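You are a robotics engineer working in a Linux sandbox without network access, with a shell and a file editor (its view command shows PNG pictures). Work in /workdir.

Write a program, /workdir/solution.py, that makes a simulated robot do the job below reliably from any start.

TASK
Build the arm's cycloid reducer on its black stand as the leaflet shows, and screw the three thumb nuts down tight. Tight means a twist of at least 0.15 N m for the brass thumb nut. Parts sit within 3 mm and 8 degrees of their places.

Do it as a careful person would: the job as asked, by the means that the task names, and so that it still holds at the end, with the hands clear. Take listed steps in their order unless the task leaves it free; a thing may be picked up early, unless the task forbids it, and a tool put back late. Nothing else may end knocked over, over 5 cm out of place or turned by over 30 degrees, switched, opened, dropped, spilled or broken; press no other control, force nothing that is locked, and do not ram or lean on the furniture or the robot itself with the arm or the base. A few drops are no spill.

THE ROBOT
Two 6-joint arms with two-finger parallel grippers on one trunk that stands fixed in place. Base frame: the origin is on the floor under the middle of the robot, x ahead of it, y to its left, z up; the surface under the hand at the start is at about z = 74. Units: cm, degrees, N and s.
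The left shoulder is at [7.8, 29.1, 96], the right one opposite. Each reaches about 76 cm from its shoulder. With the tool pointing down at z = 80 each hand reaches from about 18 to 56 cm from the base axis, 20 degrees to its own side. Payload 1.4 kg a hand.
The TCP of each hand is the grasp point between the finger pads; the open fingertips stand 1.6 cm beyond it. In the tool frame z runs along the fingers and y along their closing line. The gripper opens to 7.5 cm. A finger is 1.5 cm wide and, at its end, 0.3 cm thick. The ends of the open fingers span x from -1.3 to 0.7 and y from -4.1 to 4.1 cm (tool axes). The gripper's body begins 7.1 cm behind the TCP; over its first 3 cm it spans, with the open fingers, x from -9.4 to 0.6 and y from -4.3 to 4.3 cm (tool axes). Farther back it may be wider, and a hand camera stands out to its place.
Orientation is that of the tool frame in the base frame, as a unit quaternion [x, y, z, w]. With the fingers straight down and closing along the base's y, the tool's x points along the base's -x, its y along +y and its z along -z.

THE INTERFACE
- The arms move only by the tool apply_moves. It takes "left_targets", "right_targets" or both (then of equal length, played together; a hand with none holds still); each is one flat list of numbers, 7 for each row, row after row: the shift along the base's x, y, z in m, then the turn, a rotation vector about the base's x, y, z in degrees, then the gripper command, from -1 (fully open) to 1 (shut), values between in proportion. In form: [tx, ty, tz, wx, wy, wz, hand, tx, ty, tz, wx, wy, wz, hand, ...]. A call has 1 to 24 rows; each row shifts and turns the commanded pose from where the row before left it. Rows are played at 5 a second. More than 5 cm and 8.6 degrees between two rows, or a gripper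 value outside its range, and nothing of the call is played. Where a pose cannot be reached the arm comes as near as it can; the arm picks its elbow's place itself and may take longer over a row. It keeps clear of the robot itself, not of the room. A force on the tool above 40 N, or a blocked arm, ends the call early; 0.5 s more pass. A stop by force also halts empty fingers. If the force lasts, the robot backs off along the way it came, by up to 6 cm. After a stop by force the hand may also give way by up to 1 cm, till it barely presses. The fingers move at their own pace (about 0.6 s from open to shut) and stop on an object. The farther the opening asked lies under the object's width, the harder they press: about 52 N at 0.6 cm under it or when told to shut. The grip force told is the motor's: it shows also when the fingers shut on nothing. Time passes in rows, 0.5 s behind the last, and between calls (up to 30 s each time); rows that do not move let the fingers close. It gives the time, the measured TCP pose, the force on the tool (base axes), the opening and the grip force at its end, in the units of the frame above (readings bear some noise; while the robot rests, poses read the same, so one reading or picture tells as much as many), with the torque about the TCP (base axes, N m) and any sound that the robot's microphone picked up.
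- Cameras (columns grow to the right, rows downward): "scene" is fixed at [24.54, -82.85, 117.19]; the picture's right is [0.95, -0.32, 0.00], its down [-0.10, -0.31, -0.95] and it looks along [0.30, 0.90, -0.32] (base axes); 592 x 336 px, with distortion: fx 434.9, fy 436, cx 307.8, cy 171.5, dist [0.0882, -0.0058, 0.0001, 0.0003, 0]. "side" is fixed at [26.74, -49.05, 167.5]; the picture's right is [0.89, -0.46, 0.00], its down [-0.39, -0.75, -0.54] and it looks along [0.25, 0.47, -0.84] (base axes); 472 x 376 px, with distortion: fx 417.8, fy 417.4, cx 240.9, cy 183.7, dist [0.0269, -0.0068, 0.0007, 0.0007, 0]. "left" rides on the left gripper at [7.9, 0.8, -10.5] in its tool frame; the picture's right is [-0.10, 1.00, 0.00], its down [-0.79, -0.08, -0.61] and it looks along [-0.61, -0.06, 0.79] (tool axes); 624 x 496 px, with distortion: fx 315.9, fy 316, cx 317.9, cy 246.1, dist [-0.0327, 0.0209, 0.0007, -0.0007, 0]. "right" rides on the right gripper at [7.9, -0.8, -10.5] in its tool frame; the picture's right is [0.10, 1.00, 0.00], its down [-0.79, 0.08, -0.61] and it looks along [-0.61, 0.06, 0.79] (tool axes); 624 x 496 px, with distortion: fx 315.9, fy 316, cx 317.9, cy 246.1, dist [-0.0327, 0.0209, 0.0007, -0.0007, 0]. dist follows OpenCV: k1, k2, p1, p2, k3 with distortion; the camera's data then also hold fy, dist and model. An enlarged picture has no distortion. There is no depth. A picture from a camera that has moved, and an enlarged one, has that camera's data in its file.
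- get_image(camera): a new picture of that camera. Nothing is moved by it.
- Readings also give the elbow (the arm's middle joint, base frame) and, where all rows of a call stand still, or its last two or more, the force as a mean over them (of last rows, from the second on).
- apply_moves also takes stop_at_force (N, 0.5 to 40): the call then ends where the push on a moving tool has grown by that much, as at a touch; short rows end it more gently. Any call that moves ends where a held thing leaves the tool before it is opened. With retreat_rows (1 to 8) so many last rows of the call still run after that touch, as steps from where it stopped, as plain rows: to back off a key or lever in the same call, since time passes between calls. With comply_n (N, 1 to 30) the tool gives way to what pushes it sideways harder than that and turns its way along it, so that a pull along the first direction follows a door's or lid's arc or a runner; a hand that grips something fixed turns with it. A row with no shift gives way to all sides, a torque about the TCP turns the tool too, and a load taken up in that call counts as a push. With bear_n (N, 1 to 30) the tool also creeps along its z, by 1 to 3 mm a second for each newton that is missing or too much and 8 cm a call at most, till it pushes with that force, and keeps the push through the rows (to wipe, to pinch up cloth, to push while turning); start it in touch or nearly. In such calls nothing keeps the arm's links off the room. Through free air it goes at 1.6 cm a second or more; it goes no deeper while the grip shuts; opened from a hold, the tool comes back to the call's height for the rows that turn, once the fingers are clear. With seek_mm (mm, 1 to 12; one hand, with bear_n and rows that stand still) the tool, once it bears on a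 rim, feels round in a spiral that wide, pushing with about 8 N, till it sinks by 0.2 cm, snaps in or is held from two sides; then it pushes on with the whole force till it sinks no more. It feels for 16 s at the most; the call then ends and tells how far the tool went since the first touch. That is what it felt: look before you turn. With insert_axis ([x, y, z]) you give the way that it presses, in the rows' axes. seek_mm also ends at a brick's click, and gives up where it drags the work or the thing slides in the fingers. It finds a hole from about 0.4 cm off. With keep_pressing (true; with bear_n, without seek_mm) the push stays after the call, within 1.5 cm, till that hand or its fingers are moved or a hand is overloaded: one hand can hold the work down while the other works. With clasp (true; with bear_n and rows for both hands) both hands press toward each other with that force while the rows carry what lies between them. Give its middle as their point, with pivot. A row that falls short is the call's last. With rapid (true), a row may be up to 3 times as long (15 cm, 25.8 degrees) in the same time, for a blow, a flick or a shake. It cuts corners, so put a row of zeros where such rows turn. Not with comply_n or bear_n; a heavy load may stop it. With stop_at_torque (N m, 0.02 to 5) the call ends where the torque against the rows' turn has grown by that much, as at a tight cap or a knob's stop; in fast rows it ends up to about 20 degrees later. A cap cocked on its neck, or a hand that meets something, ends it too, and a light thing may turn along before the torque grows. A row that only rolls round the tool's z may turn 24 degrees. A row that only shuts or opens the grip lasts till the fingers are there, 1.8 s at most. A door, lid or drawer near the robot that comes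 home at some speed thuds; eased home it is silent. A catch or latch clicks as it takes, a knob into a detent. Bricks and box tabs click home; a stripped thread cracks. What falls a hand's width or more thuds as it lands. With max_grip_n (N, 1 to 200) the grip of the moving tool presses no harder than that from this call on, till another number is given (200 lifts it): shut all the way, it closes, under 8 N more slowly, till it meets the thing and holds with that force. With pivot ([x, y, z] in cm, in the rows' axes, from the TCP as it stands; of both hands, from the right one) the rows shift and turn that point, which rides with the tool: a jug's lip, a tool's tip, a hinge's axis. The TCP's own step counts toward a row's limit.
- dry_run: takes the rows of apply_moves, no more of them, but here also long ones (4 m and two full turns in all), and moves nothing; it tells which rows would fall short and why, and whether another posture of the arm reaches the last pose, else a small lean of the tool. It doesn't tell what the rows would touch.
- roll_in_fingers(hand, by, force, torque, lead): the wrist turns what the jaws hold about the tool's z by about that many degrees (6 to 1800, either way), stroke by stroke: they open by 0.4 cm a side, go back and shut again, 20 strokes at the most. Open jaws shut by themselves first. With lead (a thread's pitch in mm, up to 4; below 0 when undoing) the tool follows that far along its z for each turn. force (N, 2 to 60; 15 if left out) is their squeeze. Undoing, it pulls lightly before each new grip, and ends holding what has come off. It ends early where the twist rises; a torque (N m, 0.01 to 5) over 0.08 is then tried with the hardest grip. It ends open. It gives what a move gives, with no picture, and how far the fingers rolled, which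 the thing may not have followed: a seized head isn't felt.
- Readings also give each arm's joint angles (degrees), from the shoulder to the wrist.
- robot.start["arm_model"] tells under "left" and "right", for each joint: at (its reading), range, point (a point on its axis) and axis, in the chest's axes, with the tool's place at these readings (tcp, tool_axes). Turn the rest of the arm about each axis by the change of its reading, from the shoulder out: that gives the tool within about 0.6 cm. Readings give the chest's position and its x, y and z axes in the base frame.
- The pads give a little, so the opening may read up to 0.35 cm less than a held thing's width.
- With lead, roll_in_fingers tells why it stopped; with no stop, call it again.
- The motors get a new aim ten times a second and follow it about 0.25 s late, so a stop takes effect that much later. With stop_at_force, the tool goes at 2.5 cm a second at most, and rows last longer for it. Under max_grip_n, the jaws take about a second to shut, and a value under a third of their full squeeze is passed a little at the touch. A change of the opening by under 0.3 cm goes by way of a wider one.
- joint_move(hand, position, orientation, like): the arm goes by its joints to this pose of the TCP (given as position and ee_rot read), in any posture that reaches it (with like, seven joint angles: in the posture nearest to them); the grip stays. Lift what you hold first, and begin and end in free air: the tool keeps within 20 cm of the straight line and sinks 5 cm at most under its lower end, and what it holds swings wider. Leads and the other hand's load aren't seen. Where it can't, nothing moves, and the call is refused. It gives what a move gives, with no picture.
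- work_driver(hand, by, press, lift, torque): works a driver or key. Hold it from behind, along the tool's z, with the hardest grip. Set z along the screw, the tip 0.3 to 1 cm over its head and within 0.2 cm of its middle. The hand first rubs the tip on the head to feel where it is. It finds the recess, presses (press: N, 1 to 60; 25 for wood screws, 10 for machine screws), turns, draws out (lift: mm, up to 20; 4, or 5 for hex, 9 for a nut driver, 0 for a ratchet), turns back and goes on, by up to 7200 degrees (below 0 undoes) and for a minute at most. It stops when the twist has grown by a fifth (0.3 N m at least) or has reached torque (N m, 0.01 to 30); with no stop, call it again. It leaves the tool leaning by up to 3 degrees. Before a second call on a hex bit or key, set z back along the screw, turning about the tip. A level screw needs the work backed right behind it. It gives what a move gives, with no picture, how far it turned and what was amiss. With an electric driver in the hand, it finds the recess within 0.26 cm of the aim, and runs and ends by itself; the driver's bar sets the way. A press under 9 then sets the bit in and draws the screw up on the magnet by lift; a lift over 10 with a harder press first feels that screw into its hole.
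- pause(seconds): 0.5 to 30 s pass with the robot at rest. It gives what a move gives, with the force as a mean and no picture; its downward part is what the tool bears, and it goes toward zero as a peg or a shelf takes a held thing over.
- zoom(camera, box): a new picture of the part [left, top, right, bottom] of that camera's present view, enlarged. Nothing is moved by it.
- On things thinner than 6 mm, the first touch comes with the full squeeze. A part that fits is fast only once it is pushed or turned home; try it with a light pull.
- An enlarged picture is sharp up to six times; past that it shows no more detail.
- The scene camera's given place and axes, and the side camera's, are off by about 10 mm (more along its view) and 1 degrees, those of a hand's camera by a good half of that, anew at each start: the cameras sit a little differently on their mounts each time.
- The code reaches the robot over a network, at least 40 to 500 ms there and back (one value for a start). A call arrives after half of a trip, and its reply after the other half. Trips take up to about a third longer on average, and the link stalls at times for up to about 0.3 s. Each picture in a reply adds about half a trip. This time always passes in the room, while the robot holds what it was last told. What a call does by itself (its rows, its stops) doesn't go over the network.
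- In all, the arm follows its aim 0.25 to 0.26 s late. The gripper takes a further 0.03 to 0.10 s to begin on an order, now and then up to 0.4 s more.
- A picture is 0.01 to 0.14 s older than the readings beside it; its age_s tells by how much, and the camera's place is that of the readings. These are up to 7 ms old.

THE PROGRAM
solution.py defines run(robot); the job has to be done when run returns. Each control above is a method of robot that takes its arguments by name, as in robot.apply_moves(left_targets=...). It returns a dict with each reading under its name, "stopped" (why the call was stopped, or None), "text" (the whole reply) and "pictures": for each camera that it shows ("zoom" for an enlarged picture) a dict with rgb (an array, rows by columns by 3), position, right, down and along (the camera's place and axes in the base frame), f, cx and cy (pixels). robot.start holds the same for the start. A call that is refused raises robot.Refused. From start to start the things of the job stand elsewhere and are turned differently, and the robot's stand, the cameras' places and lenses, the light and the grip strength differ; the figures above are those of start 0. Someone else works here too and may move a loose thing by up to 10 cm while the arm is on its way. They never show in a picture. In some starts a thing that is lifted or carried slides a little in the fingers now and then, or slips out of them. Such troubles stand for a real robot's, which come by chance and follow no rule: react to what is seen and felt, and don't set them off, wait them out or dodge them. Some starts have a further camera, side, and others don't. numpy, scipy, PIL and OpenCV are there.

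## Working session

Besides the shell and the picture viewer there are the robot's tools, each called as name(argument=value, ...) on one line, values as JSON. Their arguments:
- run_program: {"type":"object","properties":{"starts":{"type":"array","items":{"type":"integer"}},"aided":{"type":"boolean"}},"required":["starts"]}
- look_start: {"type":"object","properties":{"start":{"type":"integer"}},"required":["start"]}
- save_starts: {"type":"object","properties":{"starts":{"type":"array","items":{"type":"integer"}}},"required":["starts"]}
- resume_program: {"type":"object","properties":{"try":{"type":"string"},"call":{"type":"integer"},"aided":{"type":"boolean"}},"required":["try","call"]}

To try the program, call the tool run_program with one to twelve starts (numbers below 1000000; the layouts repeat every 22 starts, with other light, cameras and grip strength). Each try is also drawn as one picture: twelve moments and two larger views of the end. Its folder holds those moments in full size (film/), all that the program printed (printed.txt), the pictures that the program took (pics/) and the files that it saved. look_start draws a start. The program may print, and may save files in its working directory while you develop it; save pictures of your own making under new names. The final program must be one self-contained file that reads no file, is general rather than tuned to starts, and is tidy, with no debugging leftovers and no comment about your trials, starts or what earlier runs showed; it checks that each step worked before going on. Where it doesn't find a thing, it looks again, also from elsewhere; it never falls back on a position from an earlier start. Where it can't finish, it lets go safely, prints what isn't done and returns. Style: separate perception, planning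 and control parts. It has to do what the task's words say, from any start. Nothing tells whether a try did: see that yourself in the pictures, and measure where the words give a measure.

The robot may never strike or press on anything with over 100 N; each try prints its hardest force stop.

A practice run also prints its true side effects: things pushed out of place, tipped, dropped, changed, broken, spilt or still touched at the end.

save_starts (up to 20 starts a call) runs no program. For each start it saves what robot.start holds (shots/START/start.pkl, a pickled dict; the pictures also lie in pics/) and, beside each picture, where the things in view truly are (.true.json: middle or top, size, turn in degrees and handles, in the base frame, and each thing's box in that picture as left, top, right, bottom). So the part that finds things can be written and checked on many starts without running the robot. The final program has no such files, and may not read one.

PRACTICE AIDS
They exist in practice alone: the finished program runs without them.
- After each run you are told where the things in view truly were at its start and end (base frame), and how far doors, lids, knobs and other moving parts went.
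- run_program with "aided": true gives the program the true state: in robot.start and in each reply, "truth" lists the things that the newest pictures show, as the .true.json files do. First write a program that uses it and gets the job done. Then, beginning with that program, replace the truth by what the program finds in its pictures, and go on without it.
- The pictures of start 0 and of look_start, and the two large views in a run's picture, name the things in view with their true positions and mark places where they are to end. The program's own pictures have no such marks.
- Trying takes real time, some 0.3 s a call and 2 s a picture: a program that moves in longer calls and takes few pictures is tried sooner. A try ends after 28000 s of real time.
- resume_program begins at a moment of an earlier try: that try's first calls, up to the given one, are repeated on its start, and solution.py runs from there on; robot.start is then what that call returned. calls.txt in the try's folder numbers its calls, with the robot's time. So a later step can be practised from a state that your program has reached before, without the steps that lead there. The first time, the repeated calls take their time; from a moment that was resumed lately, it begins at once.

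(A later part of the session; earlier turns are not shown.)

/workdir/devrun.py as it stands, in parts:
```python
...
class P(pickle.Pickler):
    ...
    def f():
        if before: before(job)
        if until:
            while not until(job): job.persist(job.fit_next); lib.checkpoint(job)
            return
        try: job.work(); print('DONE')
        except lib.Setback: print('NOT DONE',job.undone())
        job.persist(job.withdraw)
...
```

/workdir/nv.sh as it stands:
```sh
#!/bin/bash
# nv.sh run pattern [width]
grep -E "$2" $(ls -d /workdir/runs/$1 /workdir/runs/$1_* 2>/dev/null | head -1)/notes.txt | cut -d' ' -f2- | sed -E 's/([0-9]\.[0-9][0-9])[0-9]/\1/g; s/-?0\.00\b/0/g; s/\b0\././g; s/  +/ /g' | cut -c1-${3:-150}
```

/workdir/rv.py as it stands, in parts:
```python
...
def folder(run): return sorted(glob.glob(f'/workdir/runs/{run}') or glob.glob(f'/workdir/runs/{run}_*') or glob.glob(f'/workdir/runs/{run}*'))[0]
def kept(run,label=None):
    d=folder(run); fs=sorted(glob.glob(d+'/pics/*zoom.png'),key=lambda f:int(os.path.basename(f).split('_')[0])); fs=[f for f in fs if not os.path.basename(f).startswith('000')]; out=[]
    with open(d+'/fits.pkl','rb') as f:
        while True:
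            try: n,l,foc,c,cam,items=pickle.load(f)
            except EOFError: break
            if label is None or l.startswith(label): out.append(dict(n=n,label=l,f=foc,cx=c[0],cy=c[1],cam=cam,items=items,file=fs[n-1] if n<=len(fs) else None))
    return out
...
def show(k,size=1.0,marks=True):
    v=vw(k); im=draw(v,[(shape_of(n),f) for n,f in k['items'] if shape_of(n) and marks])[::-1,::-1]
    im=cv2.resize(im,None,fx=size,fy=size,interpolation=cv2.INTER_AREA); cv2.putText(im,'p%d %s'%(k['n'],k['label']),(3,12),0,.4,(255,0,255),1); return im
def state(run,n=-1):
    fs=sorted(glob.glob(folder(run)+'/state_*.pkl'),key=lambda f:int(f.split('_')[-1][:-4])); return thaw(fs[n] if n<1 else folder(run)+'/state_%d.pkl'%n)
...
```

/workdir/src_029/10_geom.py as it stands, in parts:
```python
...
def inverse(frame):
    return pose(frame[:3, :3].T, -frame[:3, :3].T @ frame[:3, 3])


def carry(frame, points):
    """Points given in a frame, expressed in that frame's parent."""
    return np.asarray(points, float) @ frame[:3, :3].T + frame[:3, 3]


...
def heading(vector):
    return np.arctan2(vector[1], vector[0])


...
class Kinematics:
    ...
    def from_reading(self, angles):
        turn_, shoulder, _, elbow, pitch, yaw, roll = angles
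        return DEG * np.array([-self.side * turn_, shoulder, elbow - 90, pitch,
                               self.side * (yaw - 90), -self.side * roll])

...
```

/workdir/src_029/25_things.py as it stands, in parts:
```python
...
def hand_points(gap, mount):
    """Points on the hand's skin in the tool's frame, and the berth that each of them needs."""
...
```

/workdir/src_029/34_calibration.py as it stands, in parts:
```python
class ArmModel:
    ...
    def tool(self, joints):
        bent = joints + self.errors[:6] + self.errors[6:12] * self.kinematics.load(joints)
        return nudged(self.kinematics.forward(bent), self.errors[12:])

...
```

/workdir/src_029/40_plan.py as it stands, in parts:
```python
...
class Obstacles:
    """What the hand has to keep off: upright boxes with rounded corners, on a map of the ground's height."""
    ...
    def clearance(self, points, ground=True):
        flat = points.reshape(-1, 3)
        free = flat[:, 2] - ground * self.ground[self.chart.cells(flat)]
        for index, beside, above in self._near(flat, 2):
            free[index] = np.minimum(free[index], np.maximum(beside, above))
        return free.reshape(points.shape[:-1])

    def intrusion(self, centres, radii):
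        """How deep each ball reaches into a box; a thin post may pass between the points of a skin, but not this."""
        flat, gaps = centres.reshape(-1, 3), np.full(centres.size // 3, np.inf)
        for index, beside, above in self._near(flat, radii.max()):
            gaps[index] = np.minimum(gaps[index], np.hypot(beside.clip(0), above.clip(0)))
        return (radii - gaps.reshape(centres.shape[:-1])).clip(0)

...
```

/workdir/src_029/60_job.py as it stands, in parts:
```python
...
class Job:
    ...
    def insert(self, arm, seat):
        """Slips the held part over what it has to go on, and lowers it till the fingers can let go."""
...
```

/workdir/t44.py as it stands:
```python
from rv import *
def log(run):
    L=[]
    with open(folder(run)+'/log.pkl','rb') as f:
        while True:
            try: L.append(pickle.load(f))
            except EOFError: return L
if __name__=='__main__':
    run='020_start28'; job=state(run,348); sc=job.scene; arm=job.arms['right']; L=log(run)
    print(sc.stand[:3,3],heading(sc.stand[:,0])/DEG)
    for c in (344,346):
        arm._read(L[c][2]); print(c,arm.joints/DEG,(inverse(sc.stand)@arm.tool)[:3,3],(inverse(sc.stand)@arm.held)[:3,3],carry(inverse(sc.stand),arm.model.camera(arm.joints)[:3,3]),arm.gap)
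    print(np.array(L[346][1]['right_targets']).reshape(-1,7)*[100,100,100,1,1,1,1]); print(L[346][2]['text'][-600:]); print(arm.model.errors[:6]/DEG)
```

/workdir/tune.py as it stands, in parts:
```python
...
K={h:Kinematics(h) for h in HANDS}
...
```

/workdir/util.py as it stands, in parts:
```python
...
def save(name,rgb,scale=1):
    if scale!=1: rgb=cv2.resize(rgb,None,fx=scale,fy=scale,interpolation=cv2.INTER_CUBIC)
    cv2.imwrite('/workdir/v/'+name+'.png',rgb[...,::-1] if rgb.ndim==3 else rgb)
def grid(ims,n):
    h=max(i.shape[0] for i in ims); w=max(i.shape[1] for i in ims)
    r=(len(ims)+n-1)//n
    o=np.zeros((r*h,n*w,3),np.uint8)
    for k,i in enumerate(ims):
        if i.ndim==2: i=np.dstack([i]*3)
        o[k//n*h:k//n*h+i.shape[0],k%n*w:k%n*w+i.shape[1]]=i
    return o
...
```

run_program(starts=[24,25,50,30,53,54,34,36,59,62,42,65])

```text
start 24: the program ran to its end; ended at 1892 s after 926 calls; force stops 0; side effects: none; picture: runs/029_start24/film.png
truly, at the start (base frame, cm): eccentric cam middle [22.0, 38.9, 74.5], turned -89.0 degrees; small red bearing middle [65.4, 27.0, 74.5], turned 134.0 degrees; lobed disc middle [30.8, 25.0, 74.5], turned 28.0 degrees; bronze roller middle [52.9, -14.1, 74.9], turned 98.0 degrees; bronze roller middle [51.8, -18.2, 74.9], turned -74.0 degrees; bronze roller middle [34.7, 4.0, 74.9], turned -93.0 degrees; bronze roller middle [62.3, -22.7, 74.9], turned 115.0 degrees; bronze roller middle [30.6, 15.0, 74.9], turned -136.0 degrees; bronze roller middle [57.8, 0.6, 74.9], turned 105.0 degrees; bronze roller middle [59.0, 21.6, 74.9], turned 142.0 degrees; bronze roller middle [52.6, -10.9, 74.9], turned 123.0 degrees; output flange middle [50.9, 27.3, 76.1], turned -86.0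 degrees; large black bearing middle [47.6, 36.4, 74.5], turned 132.0 degrees; reducer cover middle [68.4, 38.9, 75.0], turned 112.0 degrees; white spacer middle [34.1, 18.6, 74.9], turned -9.0 degrees; white spacer middle [37.1, 14.1, 74.9], turned 17.0 degrees
truly, at the end (base frame, cm): eccentric cam middle [48.5, 10.8, 80.7], turned -94.0 degrees; small red bearing middle [48.4, 10.8, 80.7], turned 114.0 degrees; lobed disc middle [48.4, 10.7, 80.7], turned 64.0 degrees; bronze roller middle [48.5, 7.6, 81.1], turned 121.0 degrees; bronze roller middle [50.9, 13.4, 81.1], turned -8.0 degrees; bronze roller middle [46.1, 8.6, 81.1], turned -81.0 degrees; bronze roller middle [46.1, 13.4, 81.1], turned 157.0 degrees; bronze roller middle [50.9, 8.6, 81.1], turned -122.0 degrees; bronze roller middle [48.5, 14.4, 81.1], turned 123.0 degrees; bronze roller middle [51.9, 11.0, 81.1], turned 147.0 degrees; bronze roller middle [45.1, 11.0, 81.1], turned 145.0 degrees; output flange middle [48.5, 11.0, 82.6], turned -90.0 degrees; large black bearing middle [48.4, 11.0, 82.2], turned 112.0 degrees; reducer cover middle [47.7, 12.4, 83.1], turned 30.0 degrees; white spacer middle [45.4, 16.4, 81.1], turned -4.0 degrees; white spacer middle [54.7, 11.0, 81.1], turned 20.0 degrees
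Setback: left hand out of reach, approached as far as the arm can
Setback: the eccentric cam is not where it was
DONE

start 25: the program ran to its end; ended at 1644 s after 895 calls; force stops 0; side effects: none; picture: runs/029_start25/film.png
truly, at the start (base frame, cm): eccentric cam middle [47.0, 32.4, 74.5], turned -167.0 degrees; small red bearing middle [42.8, 28.3, 74.5], turned -96.0 degrees; lobed disc middle [32.4, 36.7, 74.5], turned -171.0 degrees; bronze roller middle [54.5, -23.4, 74.9], turned -104.0 degrees; bronze roller middle [24.0, -5.2, 74.9], turned 6.0 degrees; bronze roller middle [64.5, -5.4, 74.9], turned -100.0 degrees; bronze roller middle [60.1, -27.1, 74.9], turned -140.0 degrees; bronze roller middle [48.6, 23.0, 74.9], turned 63.0 degrees; bronze roller middle [47.1, -30.6, 74.9], turned 4.0 degrees; bronze roller middle [31.9, 12.0, 74.9], turned 83.0 degrees; bronze roller middle [35.0, -17.1, 74.9], turned 21.0 degrees; output flange middle [61.7, 13.3, 76.1], turned 166.0 degrees; large black bearing middle [35.7, 17.3, 74.5], turned 6.0 degrees; reducer cover middle [63.6, 26.5, 75.0], turned 139.0 degrees; white spacer middle [59.0, -15.9, 74.9], turned -18.0 degrees; white spacer middle [34.4, 1.1, 74.9], turned 81.0 degrees
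truly, at the end (base frame, cm): eccentric cam middle [48.5, 5.8, 80.7], turned -93.0 degrees; small red bearing middle [48.5, 5.9, 80.7], turned -122.0 degrees; lobed disc middle [48.6, 5.8, 80.7], turned 169.0 degrees; bronze roller middle [48.5, 2.6, 81.1], turned -74.0 degrees; bronze roller middle [50.9, 8.5, 81.1], turned 57.0 degrees; bronze roller middle [48.5, 9.4, 81.1], turned -83.0 degrees; bronze roller middle [46.1, 8.4, 81.1], turned -70.0 degrees; bronze roller middle [50.9, 3.6, 81.1], turned 39.0 degrees; bronze roller middle [45.1, 6.0, 81.1], turned 52.0 degrees; bronze roller middle [46.1, 3.6, 81.1], turned 90.0 degrees; bronze roller middle [51.9, 6.0, 81.1], turned 51.0 degrees; output flange middle [48.5, 6.0, 82.6], turned 169.0 degrees; large black bearing middle [48.5, 6.0, 82.2], turned -13.0 degrees; reducer cover middle [47.7, 4.7, 83.1], turned 150.0 degrees; white spacer middle [45.4, 11.4, 81.1], turned 10.0 degrees; white spacer middle [54.7, 6.0, 81.1], turned 109.0 degrees
Setback: the bronze roller is not where it was
DONE

start 50: the program ran to its end; ended at 1932 s after 847 calls; force stops 0; side effects: none; picture: runs/029_start50/film.png
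truly, at the start (base frame, cm): eccentric cam middle [65.1, 6.3, 74.5], turned 31.0 degrees; small red bearing middle [48.5, 11.2, 74.5], turned 58.0 degrees; lobed disc middle [33.9, -9.8, 74.5], turned -6.0 degrees; bronze roller middle [40.7, -42.8, 74.9], turned -70.0 degrees; bronze roller middle [58.5, -35.6, 74.9], turned 66.0 degrees; bronze roller middle [35.7, -18.1, 74.6], turned 49.0 degrees; bronze roller middle [27.0, -21.9, 74.9], turned -101.0 degrees; bronze roller middle [35.3, -37.9, 74.9], turned -157.0 degrees; bronze roller middle [56.4, -28.2, 74.9], turned 30.0 degrees; bronze roller middle [39.1, -57.1, 74.9], turned -66.0 degrees; bronze roller middle [42.5, -48.1, 74.9], turned -144.0 degrees; output flange middle [63.9, -8.4, 76.1], turned 61.0 degrees; large black bearing middle [45.0, 2.2, 74.5], turned -111.0 degrees; reducer cover middle [77.4, -19.1, 75.0], turned -75.0 degrees; white spacer middle [35.6, -27.3, 74.9], turned 49.0 degrees; white spacer middle [17.2, -47.7, 74.9], turned -84.0 degrees
truly, at the end (base frame, cm): eccentric cam middle [45.4, -23.1, 80.7], turned -137.0 degrees; small red bearing middle [45.4, -23.1, 80.7], turned 16.0 degrees; lobed disc middle [45.5, -23.0, 80.7], turned -135.0 degrees; bronze roller middle [48.0, -25.4, 81.1], turned -41.0 degrees; bronze roller middle [43.2, -25.4, 81.1], turned 78.0 degrees; bronze roller middle [45.6, -19.6, 81.1], turned -65.0 degrees; bronze roller middle [43.2, -20.6, 81.1], turned -126.0 degrees; bronze roller middle [48.0, -20.6, 81.1], turned -134.0 degrees; bronze roller middle [49.0, -23.0, 81.1], turned -13.0 degrees; bronze roller middle [42.2, -23.0, 81.1], turned -18.0 degrees; bronze roller middle [45.6, -26.4, 81.1], turned -116.0 degrees; output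 flange middle [45.6, -23.0, 82.6], turned 69.0 degrees; large black bearing middle [45.5, -23.0, 82.2], turned -135.0 degrees; reducer cover middle [77.2, -18.1, 75.0], turned -73.0 degrees; white spacer middle [39.6, -24.6, 81.1], turned 13.0 degrees; white spacer middle [47.2, -17.0, 81.1], turned -72.0 degrees
Setback: the cover is not where it was
Setback: the hand is held up as it slides the cover
Setback: the hand is held up as it slides the cover
Setback: the hand is held up as it slides the cover
Setback: the cover is not where it was
Setback: the hand is held up as it slides the cover
Setback: the hand is held up as it slides the cover
Setback: the cover is not where it was
Setback: the lobed disc is not where it was
Setback: the bronze roller is not where it was
Setback: the hand is held up as it slides the cover
Setback: the hand is held up as it slides the cover
Setback: the hand is held up as it slides the cover
Setback: the hand is held up as it slides the cover
Setback: the hand is held up as it slides the cover
Setback: the hand is held up as it slides the cover
Setback: the hand is held up as it slides the cover
Setback: the hand is held up as it slides the cover
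NOT DONE ['1 x cover not fitted', '3 x brass thumb nut not fitted', '3 x brass thumb nut not tightened']

start 30: the program ran to its end; ended at 1811 s after 975 calls; force stops 0; side effects: none; picture: runs/029_start30/film.png
truly, at the start (base frame, cm): eccentric cam middle [29.7, 16.8, 74.5], turned -62.0 degrees; small red bearing middle [44.4, 8.1, 74.5], turned -8.0 degrees; lobed disc middle [45.0, 15.9, 74.5], turned 50.0 degrees; bronze roller middle [48.9, -45.7, 74.9], turned 92.0 degrees; bronze roller middle [47.1, -19.7, 74.6], turned 11.0 degrees; bronze roller middle [56.5, -22.5, 74.9], turned 19.0 degrees; bronze roller middle [57.3, -40.0, 74.9], turned 147.0 degrees; bronze roller middle [39.8, -39.5, 74.9], turned 41.0 degrees; bronze roller middle [44.4, -23.5, 75.9], turned 156.0 degrees; bronze roller middle [27.4, -30.2, 74.9], turned -71.0 degrees; bronze roller middle [39.2, -34.9, 74.9], turned -24.0 degrees; output flange middle [74.7, -7.5, 76.1], turned 140.0 degrees; large black bearing middle [54.2, 11.6, 74.5], turned 129.0 degrees; reducer cover middle [70.9, 7.9, 75.0], turned 92.0 degrees; white spacer middle [33.9, -31.2, 74.9], turned 141.0 degrees; white spacer middle [31.5, -18.6, 74.9], turned 35.0 degrees
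truly, at the end (base frame, cm): eccentric cam middle [53.5, -9.2, 80.7], turned -94.0 degrees; small red bearing middle [53.5, -9.2, 80.7], turned -28.0 degrees; lobed disc middle [53.4, -9.2, 80.7], turned 13.0 degrees; bronze roller middle [56.9, -9.0, 81.1], turned 132.0 degrees; bronze roller middle [53.5, -5.6, 81.1], turned -172.0 degrees; bronze roller middle [50.1, -9.0, 81.1], turned 35.0 degrees; bronze roller middle [55.9, -11.4, 81.1], turned 177.0 degrees; bronze roller middle [53.5, -12.4, 81.1], turned 82.0 degrees; bronze roller middle [51.1, -6.6, 81.1], turned 180.0 degrees; bronze roller middle [55.9, -6.6, 81.1], turned -113.0 degrees; bronze roller middle [51.1, -11.4, 81.1], turned 5.0 degrees; output flange middle [53.5, -9.0, 82.6], turned 116.0 degrees; large black bearing middle [53.5, -9.0, 82.2], turned 80.0 degrees; reducer cover middle [52.7, -7.7, 83.1], turned 30.0 degrees; white spacer middle [50.4, -14.3, 81.1], turned 165.0 degrees; white spacer middle [50.4, -3.6, 81.1], turned 22.0 degrees
Setback: the eccentric cam is not where it was
DONE

start 53: the program ran to its end; ended at 2508 s after 1013 calls; force stops 0; side effects: none; picture: runs/029_start53/film.png
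truly, at the start (base frame, cm): eccentric cam middle [43.0, 30.7, 74.5], turned 96.0 degrees; small red bearing middle [31.5, 16.8, 74.5], turned 120.0 degrees; lobed disc middle [72.1, 0.2, 74.5], turned 80.0 degrees; bronze roller middle [46.2, -32.8, 75.9], turned -58.0 degrees; bronze roller middle [50.0, -40.7, 74.9], turned 51.0 degrees; bronze roller middle [36.2, -31.2, 74.9], turned 141.0 degrees; bronze roller middle [42.0, -10.6, 74.9], turned -87.0 degrees; bronze roller middle [53.9, 2.2, 74.9], turned 50.0 degrees; bronze roller middle [70.7, -16.7, 74.9], turned 114.0 degrees; bronze roller middle [37.1, -37.0, 74.9], turned -102.0 degrees; bronze roller middle [60.0, -30.6, 74.9], turned -125.0 degrees; output flange middle [47.6, 9.9, 76.1], turned 72.0 degrees; large black bearing middle [36.9, -7.0, 74.5], turned 114.0 degrees; reducer cover middle [65.9, 16.4, 75.0], turned -177.0 degrees; white spacer middle [73.9, -12.4, 74.9], turned 147.0 degrees; white spacer middle [36.2, -12.5, 74.9], turned 26.0 degrees
truly, at the end (base frame, cm): eccentric cam middle [53.5, -9.2, 80.7], turned -94.0 degrees; small red bearing middle [53.5, -9.2, 80.7], turned 76.0 degrees; lobed disc middle [53.4, -9.2, 80.7], turned 12.0 degrees; bronze roller middle [51.1, -11.4, 81.1], turned -34.0 degrees; bronze roller middle [56.9, -9.0, 81.1], turned 87.0 degrees; bronze roller middle [50.1, -9.0, 81.1], turned 171.0 degrees; bronze roller middle [53.5, -12.4, 81.1], turned -76.0 degrees; bronze roller middle [51.1, -6.6, 81.1], turned 38.0 degrees; bronze roller middle [53.5, -5.6, 81.1], turned 127.0 degrees; bronze roller middle [55.9, -11.4, 81.1], turned -71.0 degrees; bronze roller middle [55.9, -6.6, 81.1], turned -102.0 degrees; output flange middle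 [53.5, -9.0, 82.6], turned 63.0 degrees; large black bearing middle [53.5, -9.0, 82.2], turned 121.0 degrees; reducer cover middle [52.7, -10.3, 83.1], turned 150.0 degrees; white spacer middle [50.4, -14.3, 81.1], turned 140.0 degrees; white spacer middle [59.7, -9.0, 81.1], turned 20.0 degrees
Setback: the bronze roller is not where it was
DONE

start 54: the program ran to its end; ended at 2556 s after 1083 calls; force stops 0; side effects: none; picture: runs/029_start54/film.png
truly, at the start (base frame, cm): eccentric cam middle [67.1, 2.0, 74.5], turned 131.0 degrees; small red bearing middle [59.0, 9.8, 74.5], turned -108.0 degrees; lobed disc middle [27.8, 2.8, 74.5], turned -122.0 degrees; bronze roller middle [53.3, -20.7, 74.9], turned 16.0 degrees; bronze roller middle [61.5, -9.9, 74.9], turned 26.0 degrees; bronze roller middle [57.5, -21.3, 74.9], turned -36.0 degrees; bronze roller middle [67.6, -10.9, 74.9], turned 112.0 degrees; bronze roller middle [44.5, -32.7, 74.9], turned -103.0 degrees; bronze roller middle [36.6, 16.8, 74.9], turned 61.0 degrees; bronze roller middle [32.3, -4.8, 74.9], turned -69.0 degrees; bronze roller middle [41.5, -27.0, 74.9], turned -116.0 degrees; output flange middle [68.4, 8.3, 76.1], turned 13.0 degrees; large black bearing middle [46.7, 38.7, 74.5], turned -118.0 degrees; reducer cover middle [70.1, 22.0, 75.0], turned -102.0 degrees; white spacer middle [35.7, 11.7, 74.9], turned 108.0 degrees; white spacer middle [70.6, -23.6, 74.9], turned -24.0 degrees
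truly, at the end (base frame, cm): eccentric cam middle [48.5, 5.8, 80.7], turned -93.0 degrees; small red bearing middle [48.5, 5.8, 80.7], turned -144.0 degrees; lobed disc middle [48.4, 5.9, 80.7], turned -39.0 degrees; bronze roller middle [51.9, 6.0, 81.1], turned 42.0 degrees; bronze roller middle [46.1, 8.4, 81.1], turned 53.0 degrees; bronze roller middle [45.1, 6.0, 81.1], turned -4.0 degrees; bronze roller middle [48.5, 9.4, 81.1], turned 156.0 degrees; bronze roller middle [50.9, 3.6, 81.1], turned 50.0 degrees; bronze roller middle [46.1, 3.6, 81.1], turned -50.0 degrees; bronze roller middle [50.9, 8.4, 81.1], turned -79.0 degrees; output flange middle [48.5, 6.0, 82.6], turned 13.0 degrees; large black bearing middle [48.5, 6.0, 82.2], turned -158.0 degrees; reducer cover middle [50.0, 6.0, 83.1], turned -90.0 degrees; white spacer middle [54.7, 6.1, 81.1], turned 110.0 degrees; white spacer middle [45.4, 0.7, 81.1], turned 32.0 degrees; brass thumb nut middle [54.7, 6.0, 83.6], turned 7.0 degrees
Setback: the eccentric cam is not where it was
Setback: the fingers do not get down to the small red bearing
DONE

start 34: the program ran to its end; ended at 1650 s after 892 calls; force stops 0; side effects: none; picture: runs/029_start34/film.png
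truly, at the start (base frame, cm): eccentric cam middle [32.6, 5.1, 74.5], turned -103.0 degrees; small red bearing middle [32.4, 26.8, 74.5], turned -142.0 degrees; lobed disc middle [25.8, 26.0, 74.5], turned -173.0 degrees; bronze roller middle [53.1, -8.2, 74.9], turned -67.0 degrees; bronze roller middle [59.7, 4.8, 74.9], turned -180.0 degrees; bronze roller middle [27.4, -29.8, 74.9], turned 25.0 degrees; bronze roller middle [37.3, 14.7, 74.9], turned 63.0 degrees; bronze roller middle [43.8, 22.2, 74.9], turned 138.0 degrees; bronze roller middle [60.0, -7.8, 74.9], turned 129.0 degrees; bronze roller middle [33.2, -24.8, 74.9], turned 25.0 degrees; bronze roller middle [54.2, -17.1, 74.9], turned -104.0 degrees; output flange middle [76.6, 15.0, 76.1], turned -26.0 degrees; large black bearing middle [55.7, 23.5, 74.5], turned -165.0 degrees; reducer cover middle [46.2, 47.7, 75.0], turned 16.0 degrees; white spacer middle [34.0, 1.0, 74.9], turned 101.0 degrees; white spacer middle [66.3, -2.2, 74.9], turned -152.0 degrees
truly, at the end (base frame, cm): eccentric cam middle [48.5, 5.8, 80.7], turned -95.0 degrees; small red bearing middle [48.5, 5.8, 80.7], turned -142.0 degrees; lobed disc middle [48.4, 5.9, 80.7], turned -36.0 degrees; bronze roller middle [48.5, 2.6, 81.1], turned -52.0 degrees; bronze roller middle [48.5, 9.4, 81.1], turned 4.0 degrees; bronze roller middle [46.1, 3.6, 81.1], turned 55.0 degrees; bronze roller middle [51.9, 6.0, 81.1], turned 115.0 degrees; bronze roller middle [46.1, 8.4, 81.1], turned 47.0 degrees; bronze roller middle [45.1, 6.0, 81.1], turned -78.0 degrees; output flange middle [48.5, 6.0, 82.6], turned -36.0 degrees; large black bearing middle [48.4, 6.0, 82.2], turned 155.0 degrees; reducer cover middle [50.0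, 6.0, 83.1], turned -90.0 degrees; white spacer middle [54.7, 6.0, 81.1], turned 127.0 degrees; white spacer middle [45.4, 0.7, 81.1], turned -114.0 degrees; white spacer middle [45.4, 11.4, 81.1], turned 89.0 degrees; brass thumb nut middle [45.4, 11.4, 83.6], turned -164.0 degrees
DONE

start 36: the program ran to its end; ended at 3963 s after 1582 calls; force stops 0; side effects: none; picture: runs/029_start36/film.png
truly, at the start (base frame, cm): eccentric cam middle [51.0, 29.9, 74.5], turned 0.0 degrees; small red bearing middle [50.4, 20.9, 74.5], turned 170.0 degrees; lobed disc middle [34.6, 5.5, 74.5], turned -4.0 degrees; bronze roller middle [59.0, -31.2, 74.9], turned 83.0 degrees; bronze roller middle [49.5, -38.6, 74.9], turned -128.0 degrees; bronze roller middle [37.6, -12.9, 74.9], turned 67.0 degrees; bronze roller middle [48.4, 5.5, 74.6], turned -90.0 degrees; bronze roller middle [46.8, -8.7, 74.9], turned -157.0 degrees; bronze roller middle [50.5, -31.8, 74.9], turned 36.0 degrees; bronze roller middle [60.2, -14.3, 74.9], turned -47.0 degrees; bronze roller middle [46.6, 2.2, 74.9], turned 19.0 degrees; output flange middle [72.2, 32.3, 76.1], turned -4.0 degrees; large black bearing middle [43.7, 38.1, 74.5], turned -110.0 degrees; reducer cover middle [75.6, 17.0, 75.0], turned 59.0 degrees; white spacer middle [59.4, -35.9, 74.9], turned -5.0 degrees; white spacer middle [36.2, -23.3, 74.9], turned 171.0 degrees
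truly, at the end (base frame, cm): eccentric cam middle [58.5, 0.8, 80.7], turned -95.0 degrees; small red bearing middle [58.5, 0.8, 80.7], turned 158.0 degrees; lobed disc middle [58.4, 0.9, 80.7], turned -38.0 degrees; bronze roller middle [56.1, -1.4, 81.1], turned 119.0 degrees; bronze roller middle [55.1, 1.0, 81.1], turned -88.0 degrees; bronze roller middle [60.9, 3.4, 81.1], turned 78.0 degrees; bronze roller middle [56.1, 3.4, 81.1], turned 65.0 degrees; bronze roller middle [58.5, -2.4, 81.1], turned -162.0 degrees; bronze roller middle [61.9, 1.0, 81.1], turned 67.0 degrees; bronze roller middle [60.9, -1.4, 81.1], turned -28.0 degrees; bronze roller middle [58.5, 4.4, 81.1], turned -43.0 degrees; output flange middle [58.5, 1.0, 82.6], turned -38.0 degrees; large black bearing middle [58.4, 1.0, 82.2], turned -154.0 degrees; reducer cover middle [73.9, 7.2, 75.1], turned 75.0 degrees; white spacer middle [64.7, 1.0, 81.1], turned 25.0 degrees; white spacer middle [55.4, -4.4, 81.1], turned -179.0 degrees
Setback: stopped in row 12 (left hand): the held thing left the tool; the commanded pose is now the measured one
Setback: stopped in row 4 (right hand): the held thing left the tool; the commanded pose is now the measured one
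Setback: the bronze roller cannot be lined up
Setback: stopped in row 10 (left hand): the held thing left the tool; the commanded pose is now the measured one
Setback: the hand is held up as it slides the cover
Setback: the hand is held up as it slides the cover
Setback: the cover is not where it was
Setback: the cover is not where it was
Setback: a pose is out of reach
Setback: the cover is not where it was
Setback: a pose is out of reach
NOT DONE ['1 x cover not fitted', '3 x brass thumb nut not fitted', '3 x brass thumb nut not tightened']

start 59: the program ran to its end; ended at 1800 s after 889 calls; force stops 0; side effects: none; picture: runs/029_start59/film.png
truly, at the start (base frame, cm): eccentric cam middle [35.8, 3.0, 74.5], turned 61.0 degrees; small red bearing middle [62.1, 9.4, 74.5], turned -19.0 degrees; lobed disc middle [45.1, 42.0, 74.5], turned 42.0 degrees; bronze roller middle [65.8, -3.0, 74.9], turned -47.0 degrees; bronze roller middle [54.6, -25.2, 74.9], turned 174.0 degrees; bronze roller middle [61.8, 1.2, 74.9], turned 77.0 degrees; bronze roller middle [65.8, -15.7, 74.9], turned 109.0 degrees; bronze roller middle [43.6, 16.4, 74.6], turned -179.0 degrees; bronze roller middle [37.4, -1.9, 74.9], turned 70.0 degrees; bronze roller middle [54.7, -19.8, 74.9], turned 102.0 degrees; bronze roller middle [56.7, -33.2, 74.9], turned 40.0 degrees; output flange middle [43.9, 26.5, 76.1], turned 114.0 degrees; large black bearing middle [29.6, 12.4, 74.5], turned -143.0 degrees; reducer cover middle [67.1, 31.9, 75.0], turned 39.0 degrees; white spacer middle [60.5, -22.4, 74.9], turned -8.0 degrees; white spacer middle [59.1, -10.6, 74.9], turned -92.0 degrees
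truly, at the end (base frame, cm): eccentric cam middle [48.5, 5.8, 80.7], turned -90.0 degrees; small red bearing middle [48.5, 5.8, 80.7], turned -24.0 degrees; lobed disc middle [48.5, 5.7, 80.7], turned 64.0 degrees; bronze roller middle [50.9, 8.4, 81.1], turned -5.0 degrees; bronze roller middle [50.9, 3.6, 81.1], turned -155.0 degrees; bronze roller middle [46.1, 8.4, 81.1], turned 71.0 degrees; bronze roller middle [48.5, 2.6, 81.1], turned 140.0 degrees; bronze roller middle [48.5, 9.4, 81.1], turned 145.0 degrees; bronze roller middle [46.1, 3.6, 81.1], turned 94.0 degrees; bronze roller middle [45.1, 6.0, 81.1], turned 127.0 degrees; bronze roller middle [51.9, 6.0, 81.1], turned 77.0 degrees; output flange middle [48.5, 6.0, 82.6], turned 65.0 degrees; large black bearing middle [48.5, 6.0, 82.2], turned -118.0 degrees; reducer cover middle [47.8, 7.4, 83.1], turned 30.0 degrees; white spacer middle [45.4, 11.4, 81.1], turned 35.0 degrees; white spacer middle [45.4, 0.7, 81.1], turned -79.0 degrees
DONE

start 62: the program ran to its end; ended at 1901 s after 970 calls; force stops 0; side effects: none; picture: runs/029_start62/film.png
truly, at the start (base frame, cm): eccentric cam middle [44.8, 27.4, 74.5], turned 162.0 degrees; small red bearing middle [28.4, 7.2, 74.5], turned 130.0 degrees; lobed disc middle [70.2, -11.0, 74.5], turned 135.0 degrees; bronze roller middle [39.6, -29.0, 74.9], turned 71.0 degrees; bronze roller middle [68.4, -21.0, 74.9], turned 126.0 degrees; bronze roller middle [37.3, -33.5, 74.9], turned -88.0 degrees; bronze roller middle [55.9, -32.3, 74.9], turned -100.0 degrees; bronze roller middle [59.8, -15.7, 74.9], turned 54.0 degrees; bronze roller middle [45.3, -28.1, 75.9], turned -34.0 degrees; bronze roller middle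 [62.5, -36.8, 74.9], turned -69.0 degrees; bronze roller middle [59.2, -35.4, 74.9], turned 22.0 degrees; output flange middle [32.7, 29.1, 76.1], turned -115.0 degrees; large black bearing middle [50.5, 19.2, 74.5], turned -80.0 degrees; reducer cover middle [66.4, 16.2, 75.0], turned 120.0 degrees; white spacer middle [38.7, -3.1, 74.9], turned -91.0 degrees; white spacer middle [56.2, -18.1, 74.9], turned 73.0 degrees
truly, at the end (base frame, cm): eccentric cam middle [53.5, -4.2, 80.7], turned -93.0 degrees; small red bearing middle [53.4, -4.2, 80.7], turned 100.0 degrees; lobed disc middle [53.4, -4.2, 80.7], turned 65.0 degrees; bronze roller middle [51.1, -1.6, 81.1], turned 58.0 degrees; bronze roller middle [53.5, -0.6, 81.1], turned 153.0 degrees; bronze roller middle [50.1, -4.0, 81.1], turned -56.0 degrees; bronze roller middle [55.9, -6.4, 81.1], turned -74.0 degrees; bronze roller middle [56.9, -4.0, 81.1], turned 66.0 degrees; bronze roller middle [51.1, -6.4, 81.1], turned -14.0 degrees; bronze roller middle [55.9, -1.6, 81.1], turned -37.0 degrees; bronze roller middle [53.5, -7.4, 81.1], turned 49.0 degrees; output flange middle [53.5, -4.0, 82.6], turned -142.0 degrees; large black bearing middle [53.5, -4.0, 82.2], turned -95.0 degrees; reducer cover middle [52.7, -2.7, 83.1], turned 30.0 degrees; white spacer middle [59.7, -4.0, 81.1], turned -106.0 degrees; white spacer middle [50.4, 1.4, 81.1], turned 92.0 degrees
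Setback: the fingers do not get down to the brass thumb nut
Setback: the bronze roller is not where it was
DONE

start 42: the program ran to its end; ended at 1176 s after 484 calls; force stops 0; side effects: none; picture: runs/029_start42/film.png
truly, at the start (base frame, cm): eccentric cam middle [43.4, 20.1, 74.5], turned 41.0 degrees; small red bearing middle [50.6, 19.4, 74.5], turned -132.0 degrees; lobed disc middle [32.9, 25.0, 74.5], turned -173.0 degrees; bronze roller middle [58.9, 17.1, 74.9], turned 91.0 degrees; bronze roller middle [57.3, -6.9, 74.9], turned -4.0 degrees; bronze roller middle [54.0, -9.4, 74.9], turned -109.0 degrees; bronze roller middle [58.9, 1.0, 74.6], turned 91.0 degrees; bronze roller middle [40.2, -4.0, 74.9], turned -51.0 degrees; bronze roller middle [54.0, -24.8, 74.9], turned 131.0 degrees; bronze roller middle [51.8, -13.4, 74.9], turned 164.0 degrees; bronze roller middle [69.3, -17.1, 74.9], turned -46.0 degrees; output flange middle [43.3, 30.4, 76.1], turned -114.0 degrees; large black bearing middle [40.0, 40.5, 74.5], turned 83.0 degrees; reducer cover middle [70.3, 19.3, 75.0], turned 74.0 degrees; white spacer middle [36.3, 19.0, 74.9], turned 76.0 degrees; white spacer middle [57.4, -15.0, 74.9], turned -85.0 degrees
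truly, at the end (base frame, cm): eccentric cam middle [48.5, 5.8, 80.7], turned -96.0 degrees; small red bearing middle [48.4, 5.9, 80.7], turned -148.0 degrees; lobed disc middle [48.5, 5.9, 80.7], turned -141.0 degrees; bronze roller middle [50.9, 3.6, 81.1], turned 69.0 degrees; bronze roller middle [48.5, 2.6, 81.1], turned 16.0 degrees; bronze roller middle [45.1, 6.0, 81.1], turned -87.0 degrees; bronze roller middle [60.9, 10.2, 74.6], turned 93.0 degrees; bronze roller middle [46.1, 8.4, 81.1], turned -6.0 degrees; bronze roller middle [51.9, 6.0, 81.1], turned 162.0 degrees; bronze roller middle [46.1, 3.6, 81.1], turned -174.0 degrees; bronze roller middle [50.9, 8.4, 81.1], turned 10.0 degrees; output flange middle [31.7, -4.0, 76.1], turned -180.0 degrees; large black bearing middle [40.0, 40.5, 74.5], turned 83.0 degrees; reducer cover middle [70.3, 19.3, 75.0], turned 74.0 degrees; white spacer middle [36.3, 19.0, 74.9], turned 76.0 degrees; white spacer middle [57.4, -15.0, 74.9], turned -85.0 degrees
Setback: the output flange is not where it was
Setback: the bronze roller is not where it was
Setback: the bronze roller is not where it was
Setback: the bronze roller is not where it was
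Setback: the bronze roller is not where it was
Setback: the bronze roller is not where it was
Setback: the bronze roller is not where it was
Setback: the bronze roller is not where it was
Setback: the bronze roller is not where it was
NOT DONE ['1 x bronze roller not fitted', '1 x output flange not fitted', '1 x large black bearing not fitted', '3 x white spacer not fitted', '1 x cover not fitted', '3 x brass thumb nut not fitted', '3 x brass thumb nut not tightened']

start 65: the program ran to its end; ended at 3698 s after 1646 calls; force stops 0; side effects: none; picture: runs/029_start65/film.png
truly, at the start (base frame, cm): eccentric cam middle [42.5, 2.8, 74.5], turned 163.0 degrees; small red bearing middle [67.9, 6.8, 74.5], turned -19.0 degrees; lobed disc middle [40.5, 28.3, 74.5], turned -82.0 degrees; bronze roller middle [42.3, 9.0, 74.9], turned 10.0 degrees; bronze roller middle [48.4, 12.0, 74.9], turned 116.0 degrees; bronze roller middle [66.2, -9.9, 74.9], turned 37.0 degrees; bronze roller middle [40.1, -12.7, 74.9], turned 132.0 degrees; bronze roller middle [69.3, -0.7, 74.9], turned -144.0 degrees; bronze roller middle [48.1, 16.2, 74.9], turned 140.0 degrees; bronze roller middle [54.4, -37.8, 74.9], turned 136.0 degrees; bronze roller middle [63.9, 6.6, 74.9], turned -89.0 degrees; output flange middle [51.1, 21.7, 76.1], turned -167.0 degrees; large black bearing middle [31.2, 8.5, 74.5], turned 86.0 degrees; reducer cover middle [68.9, 28.3, 75.0], turned 49.0 degrees; white spacer middle [61.2, -12.6, 74.9], turned 82.0 degrees; white spacer middle [69.2, -24.9, 74.9], turned -11.0 degrees
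truly, at the end (base frame, cm): eccentric cam middle [53.5, 0.8, 80.7], turned -99.0 degrees; small red bearing middle [53.5, 0.9, 80.7], turned -10.0 degrees; lobed disc middle [53.5, 1.0, 80.7], turned -90.0 degrees; bronze roller middle [55.9, -1.4, 81.1], turned -5.0 degrees; bronze roller middle [53.5, -2.4, 81.1], turned 147.0 degrees; bronze roller middle [51.1, 3.4, 81.1], turned 64.0 degrees; bronze roller middle [56.9, 1.0, 81.1], turned 152.0 degrees; bronze roller middle [55.9, 3.4, 81.1], turned -32.0 degrees; bronze roller middle [50.1, 1.0, 81.1], turned 122.0 degrees; bronze roller middle [51.1, -1.4, 81.1], turned 179.0 degrees; bronze roller middle [53.5, 4.4, 81.1], turned 6.0 degrees; output flange middle [53.5, 1.0, 82.6], turned -141.0 degrees; large black bearing middle [53.6, 1.0, 82.2], turned 100.0 degrees; reducer cover middle [52.8, 2.3, 83.1], turned 30.0 degrees; white spacer middle [50.4, 6.4, 81.1], turned 99.0 degrees; white spacer middle [50.4, -4.4, 81.1], turned 15.0 degrees
Setback: the bronze roller is not where it was
Setback: the bronze roller is not where it was
Setback: the output flange is not where it was
Setback: the output flange is not where it was
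Setback: stopped in row 11 (right hand): the held thing left the tool; the commanded pose is now the measured one
Setback: the bronze roller does not sit well in the fingers
DONE
```

```bash
cd /workdir; ./nv.sh 029_start50 'cover|sweep|SETBACK' 175 | grep -v scan | head -30
```

```text
p39 t174 plan slide cover (78.11 -16.21 74) 54.02 33.15 right (-.57 1.91 0) False
p40 t193 inspect cover .48 0 (78.52 -16.67 74.05) (-1.03 .72)
p40 t193 pick cover right moved (.41 -.45 0) 0 joints (2.08 88.24 -49.55 -21.01 11.67 56.04) -53.36 
p40 t212 sweep (-.47 1.95 .31) (-.72 2.39 0)
p44 t264 plan slide cover (77.92 -15.17 74) 55.27 6.56 right (-.07 -12 0) False
p45 t282 inspect cover .40 0 (78.52 -14.89 73.95) (-.75 -.17)
p45 t282 SETBACK the cover is not where it was
p48 t327 plan slide cover (78 -15.18 74) 59.05 8.84 right (-.07 -12 0) False
p49 t345 inspect cover .44 0 (78.60 -14.90 73.96) (-.79 -.18)
p49 t345 pick cover right moved (.60 .28 0) 0 joints (16.21 91.06 -56.62 -16.78 -18.17 -45.46) -56.31 
p49 t362 sweep (-.75 -.07 -.03) (-.08 -12.5 0)
p50 t367 SETBACK the hand is held up as it slides the cover
p53 t413 plan slide cover (77.92 -15.20 74) 55.36 9.55 right (-.08 -12 0) False
p54 t430 inspect cover .46 0 (78.45 -14.95 73.96) (-.80 -.21)
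p54 t430 pick cover right moved (.53 .25 0) 0 joints (16.22 90.61 -55.66 -17.28 -18.17 -45.45) -56.21 
p54 t450 sweep (-.84 -.43 -.51) (-.08 -12.5 0)
p55 t454 SETBACK the hand is held up as it slides the cover
p58 t500 plan slide cover (77.87 -15.23 74) 53.19 10.60 right (-.08 -12 0) False
p59 t517 inspect cover .44 0 (78.48 -14.93 73.95) (-.82 -.19)
p59 t517 pick cover right moved (.60 .30 0) 0 joints (16.21 90.29 -54.97 -17.64 -18.18 -45.45) -56.63 
p59 t533 sweep (-.81 -.15 -.20) (-.08 -12.5 0)
p60 t537 SETBACK the hand is held up as it slides the cover
p63 t585 plan slide cover (77.81 -15.24 74) 51.44 11.66 right (-.06 -10 0) False
p64 t602 inspect cover .41 0 (78.45 -14.97 73.96) (-.67 -.14)
p64 t602 SETBACK the cover is not where it was
p67 t650 plan slide cover (77.76 -15.16 74) 50.74 12.96 right (-.05 -10 0) False
p68 t669 inspect cover .43 0 (78.41 -14.94 73.96) (-.70 -.21)
p68 t669 pick cover right moved (.64 .22 0) 0 joints (16.29 89.81 -53.96 -18.18 -18.19 -45.45) -56.29 
p68 t686 sweep (-.71 -.47 -.18) (-.05 -10.5 0)
p69 t690 SETBACK the hand is held up as it slides the cover
```

```bash
cd /workdir && ./nv.sh 029_start36 'cover|sweep|SETBACK' 175 | grep -v scan | head -50
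```

```text
p48 t269 sweep (-.77 5.57 .10) (-.89 5.93 0)
p69 t393 SETBACK stopped in row 12 (left hand): the held thing left the tool; the commanded pose is now the measured one
p73 t452 SETBACK stopped in row 4 (right hand): the held thing left the tool; the commanded pose is now the measured one
p146 t820 SETBACK the bronze roller cannot be lined up
p209 t1235 plan cover [[left 13.67 True] [left 13.73 True] [left 13.77 True]] [[left 4.06] [right 3.89]]
p210 t1259 inspect cover .58 0 (76.91 14.38 73.92) (-.52 -.34)
p210 t1259 pick cover left moved (-.14 -.47 0) 0 joints (-10.90 84.12 -56.8 2.91 .38 .66) -57.07 
p211 t1267 load cover .73 0 (-.04 -.01 .02) (.38 .33 -.03)
p211 t1275 SETBACK stopped in row 10 (left hand): the held thing left the tool; the commanded pose is now the measured one
p293 t1807 plan slide cover (71.21 6.78 74) 50.90 31.51 left (.26 1.98 0) False
p294 t1827 inspect cover .42 0 (72.13 5.92 73.12) (.24 -.59)
p294 t1827 pick cover left moved (.92 -.86 0) 0 joints (-19.17 81.23 -57.17 14.91 9.09 -6.57) -57.03 
p294 t1843 sweep (-.57 .41 1.39) (.33 2.47 0)
p295 t1845 SETBACK the hand is held up as it slides the cover
p359 t2311 plan slide cover (71.22 6.79 74) 52.69 32.90 left (.26 1.98 0) False
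p360 t2331 inspect cover .44 0 (72.18 5.92 73.14) (.27 -.60)
p360 t2331 pick cover left moved (.95 -.87 0) 0 joints (-19.16 81.00 -56.69 14.66 9.09 -6.57) -57.04 
p360 t2348 sweep (-.56 .33 1.36) (.33 2.47 0)
p361 t2350 SETBACK the hand is held up as it slides the cover
p427 t2801 plan slide cover (71.26 6.78 74) 51.00 35.39 left (.26 1.98 0) False
p428 t2821 inspect cover .42 0 (72.24 5.93 73.17) (.23 -.47)
p428 t2821 SETBACK the cover is not where it was
p494 t3308 plan slide cover (71.30 6.77 74) 49.46 35.91 left (.26 1.98 0) False
p495 t3326 inspect cover .40 0 (72.22 5.91 73.13) (.29 -.46)
p495 t3326 SETBACK the cover is not where it was
p562 t3817 plan slide cover (71.28 6.77 74) 50.79 36.56 left (.26 1.98 0) False
p563 t3837 inspect cover .44 0 (72.26 5.95 73.13) (.21 -.50)
p563 t3837 pick cover left moved (.97 -.81 0) 0 joints (-19.16 81.11 -56.92 14.79 9.09 -6.57) -57.23 
p563 t3837 SETBACK a pose is out of reach
p563 t3840 plan slide cover (72.26 5.95 74) 48.76 42.76 None None False
p563 t3840 plan cover [[left 56.43 True] [left 56.50 True] [left 56.52 True]] [[left 4.43] [right 3.94]]
p564 t3861 inspect cover .47 0 (72.22 6.24 73.26) (.22 -1.22)
p564 t3861 pick cover left moved (-.04 .28 0) -27.46 joints (-20.14 81.72 -56.10 11.03 6.79 -4.26) -57.16 aside
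p564 t3861 plan slide cover (72.22 6.24 74) 52.04 43.86 left (-1.38 -1.44 0) False
p565 t3875 inspect cover .26 0 (72.84 5.80 73.09) (1.49 -2.12)
p565 t3875 SETBACK the cover is not where it was
p570 t3926 plan slide cover (71.27 6.72 74) 47.06 40.05 left (.26 1.98 0) False
p571 t3949 inspect cover .44 0 (72.23 5.93 73.11) (.24 -.60)
p571 t3949 pick cover left moved (.95 -.79 0) 0 joints (-19.20 81.13 -56.96 14.80 9.09 -6.57) -56.96 
p571 t3949 SETBACK a pose is out of reach
```

```bash
cd /workdir && cat > t61.py <<'E'
from rv import *
from t44 import log
run,hand=sys.argv[1:3]; L=log(run)
cs=sorted(int(f.split('_')[-1][:-4]) for f in glob.glob(folder(run)+'/state_*.pkl'))
for c in map(int,sys.argv[3:]):
    job=state(run,max(x for x in cs if x<=c)); sc=job.scene; m=job.arms[hand].model; K=m.kinematics
    ob=Obstacles(sc,*sc.loose)
    r=L[c][2]; j=K.from_reading(r[hand+'_joint angles']); T=m.tool(j)
    print(c,(j/DEG).round(1),'tool',T[:3,3].round(1),'stand',sc.stand[:2,3].round(1),round(heading(sc.stand[:,0])/DEG),r[hand+'_force'])
    P,b=hand_points(r[hand+'_finger_gap'],m.mount); S=carry(T,P); cl=ob.clearance(S); i=np.argsort(cl)[:3]
    print('  ',[(P[k].round(1).tolist(),carry(inverse(sc.stand),S[k]).round(1).tolist(),float(cl[k].round(2))) for k in i])
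    it=ob.intrusion(carry(T,HAND_BULK[:,:3]),HAND_BULK[:,3]+2)-2; print('   bulk',HAND_BULK[it.argmax()].round(1),it.max().round(2))
E
grep -E "^c[0-9]+ p(49|54) " runs/029_start50/notes.txt | cut -c1-150 | sed -E 's/([0-9]\.[0-9][0-9])[0-9]/\1/g' | grep -E "glide|sweep"; python - <<'E'
import sys; sys.path.insert(0,'/workdir')
from rv import *
ims=[]
for run,ns in (('029_start50',(41,45,50)),('029_start36',(211,294,295))):
    ks={k['n']:k for k in kept(run)}
    ims+=[show(ks[n],.7) for n in ns]
save('a',grid(ims,3))
E
```

```text
c133 p49 t350   glide right 22 miss (0.01 0.03 -1.22 0.56 0.14 -0.12) (-0.25 -0.13 -0.70) F (-5.02 -1.95 2.44)
c134 p49 t353   glide right 10 miss (0.02 0.96 -2.56 1.77 -0.19 0.19) (-0.19 -0.06 -0.14) F (-8.55 -3.11 3.94)
c135 p49 t356   glide right 15 miss (0.02 -0.65 0.9 -0.63 0.20 -0.03) (-0.02 -0.09 -0.33) F (4.12 0.76 -2.97)
c136 p49 t358   glide right 6 miss (0.02 0.36 -1.42 0.84 -0.25 -0.01) (-0.16 -0.02 -0.35) F (-2.96 -1.02 -1.19)
c137 p49 t360   glide right 10 miss (0.07 -0.18 -0.38 -0.11 0.09 -0.03) (-0.16 -0.17 -0.56) F (0.19 -0.13 -1.34)
c138 p49 t362   glide right 5 miss (-0.02 -0.55 0.90 -0.13 -0.18 0.07) (0.07 0.11 -0.03) F (4.7 1.1 -2.6)
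c138 p49 t362 sweep (-0.75 -0.07 -0.03) (-0.08 -12.5 0)
c159 p54 t437   glide right 27 miss (-0.07 0.87 -0.91 1.02 0.14 -0.14) (0.08 0.10 0.74) F (-4.42 -1.7 3.18)
c160 p54 t439   glide right 7 miss (0.18 0.81 -2.97 1.68 -0.24 0.10) (-0.32 -0.29 -0.68) F (-7.87 -2.38 3.28)
c161 p54 t443   glide right 16 miss (-0.06 0.60 -2.68 1.80 0.12 0.06) (-0.37 -0.08 -0.66) F (-1.38 -0.95 -1.3)
c162 p54 t446   glide right 15 miss (0.2 -0.07 -0.80 0.30 -0.47 -0.11) (-0.12 -0.17 -0.62) F (-1.04 -0.12 -1.03)
c163 p54 t448   glide right 7 miss (-0.07 -0.20 -0.08 0.02 0.02 0.16) (-0.10 0.05 -0.30) F (5.62 1.29 -2.86)
c164 p54 t450   glide right 5 miss (0.18 0.20 -1.21 0.49 -0.05 -0.10) (-0.16 -0.28 -0.51) F (-0.3 -0.4 -1.3)
c164 p54 t450 sweep (-0.84 -0.43 -0.51) (-0.08 -12.5 0)
```

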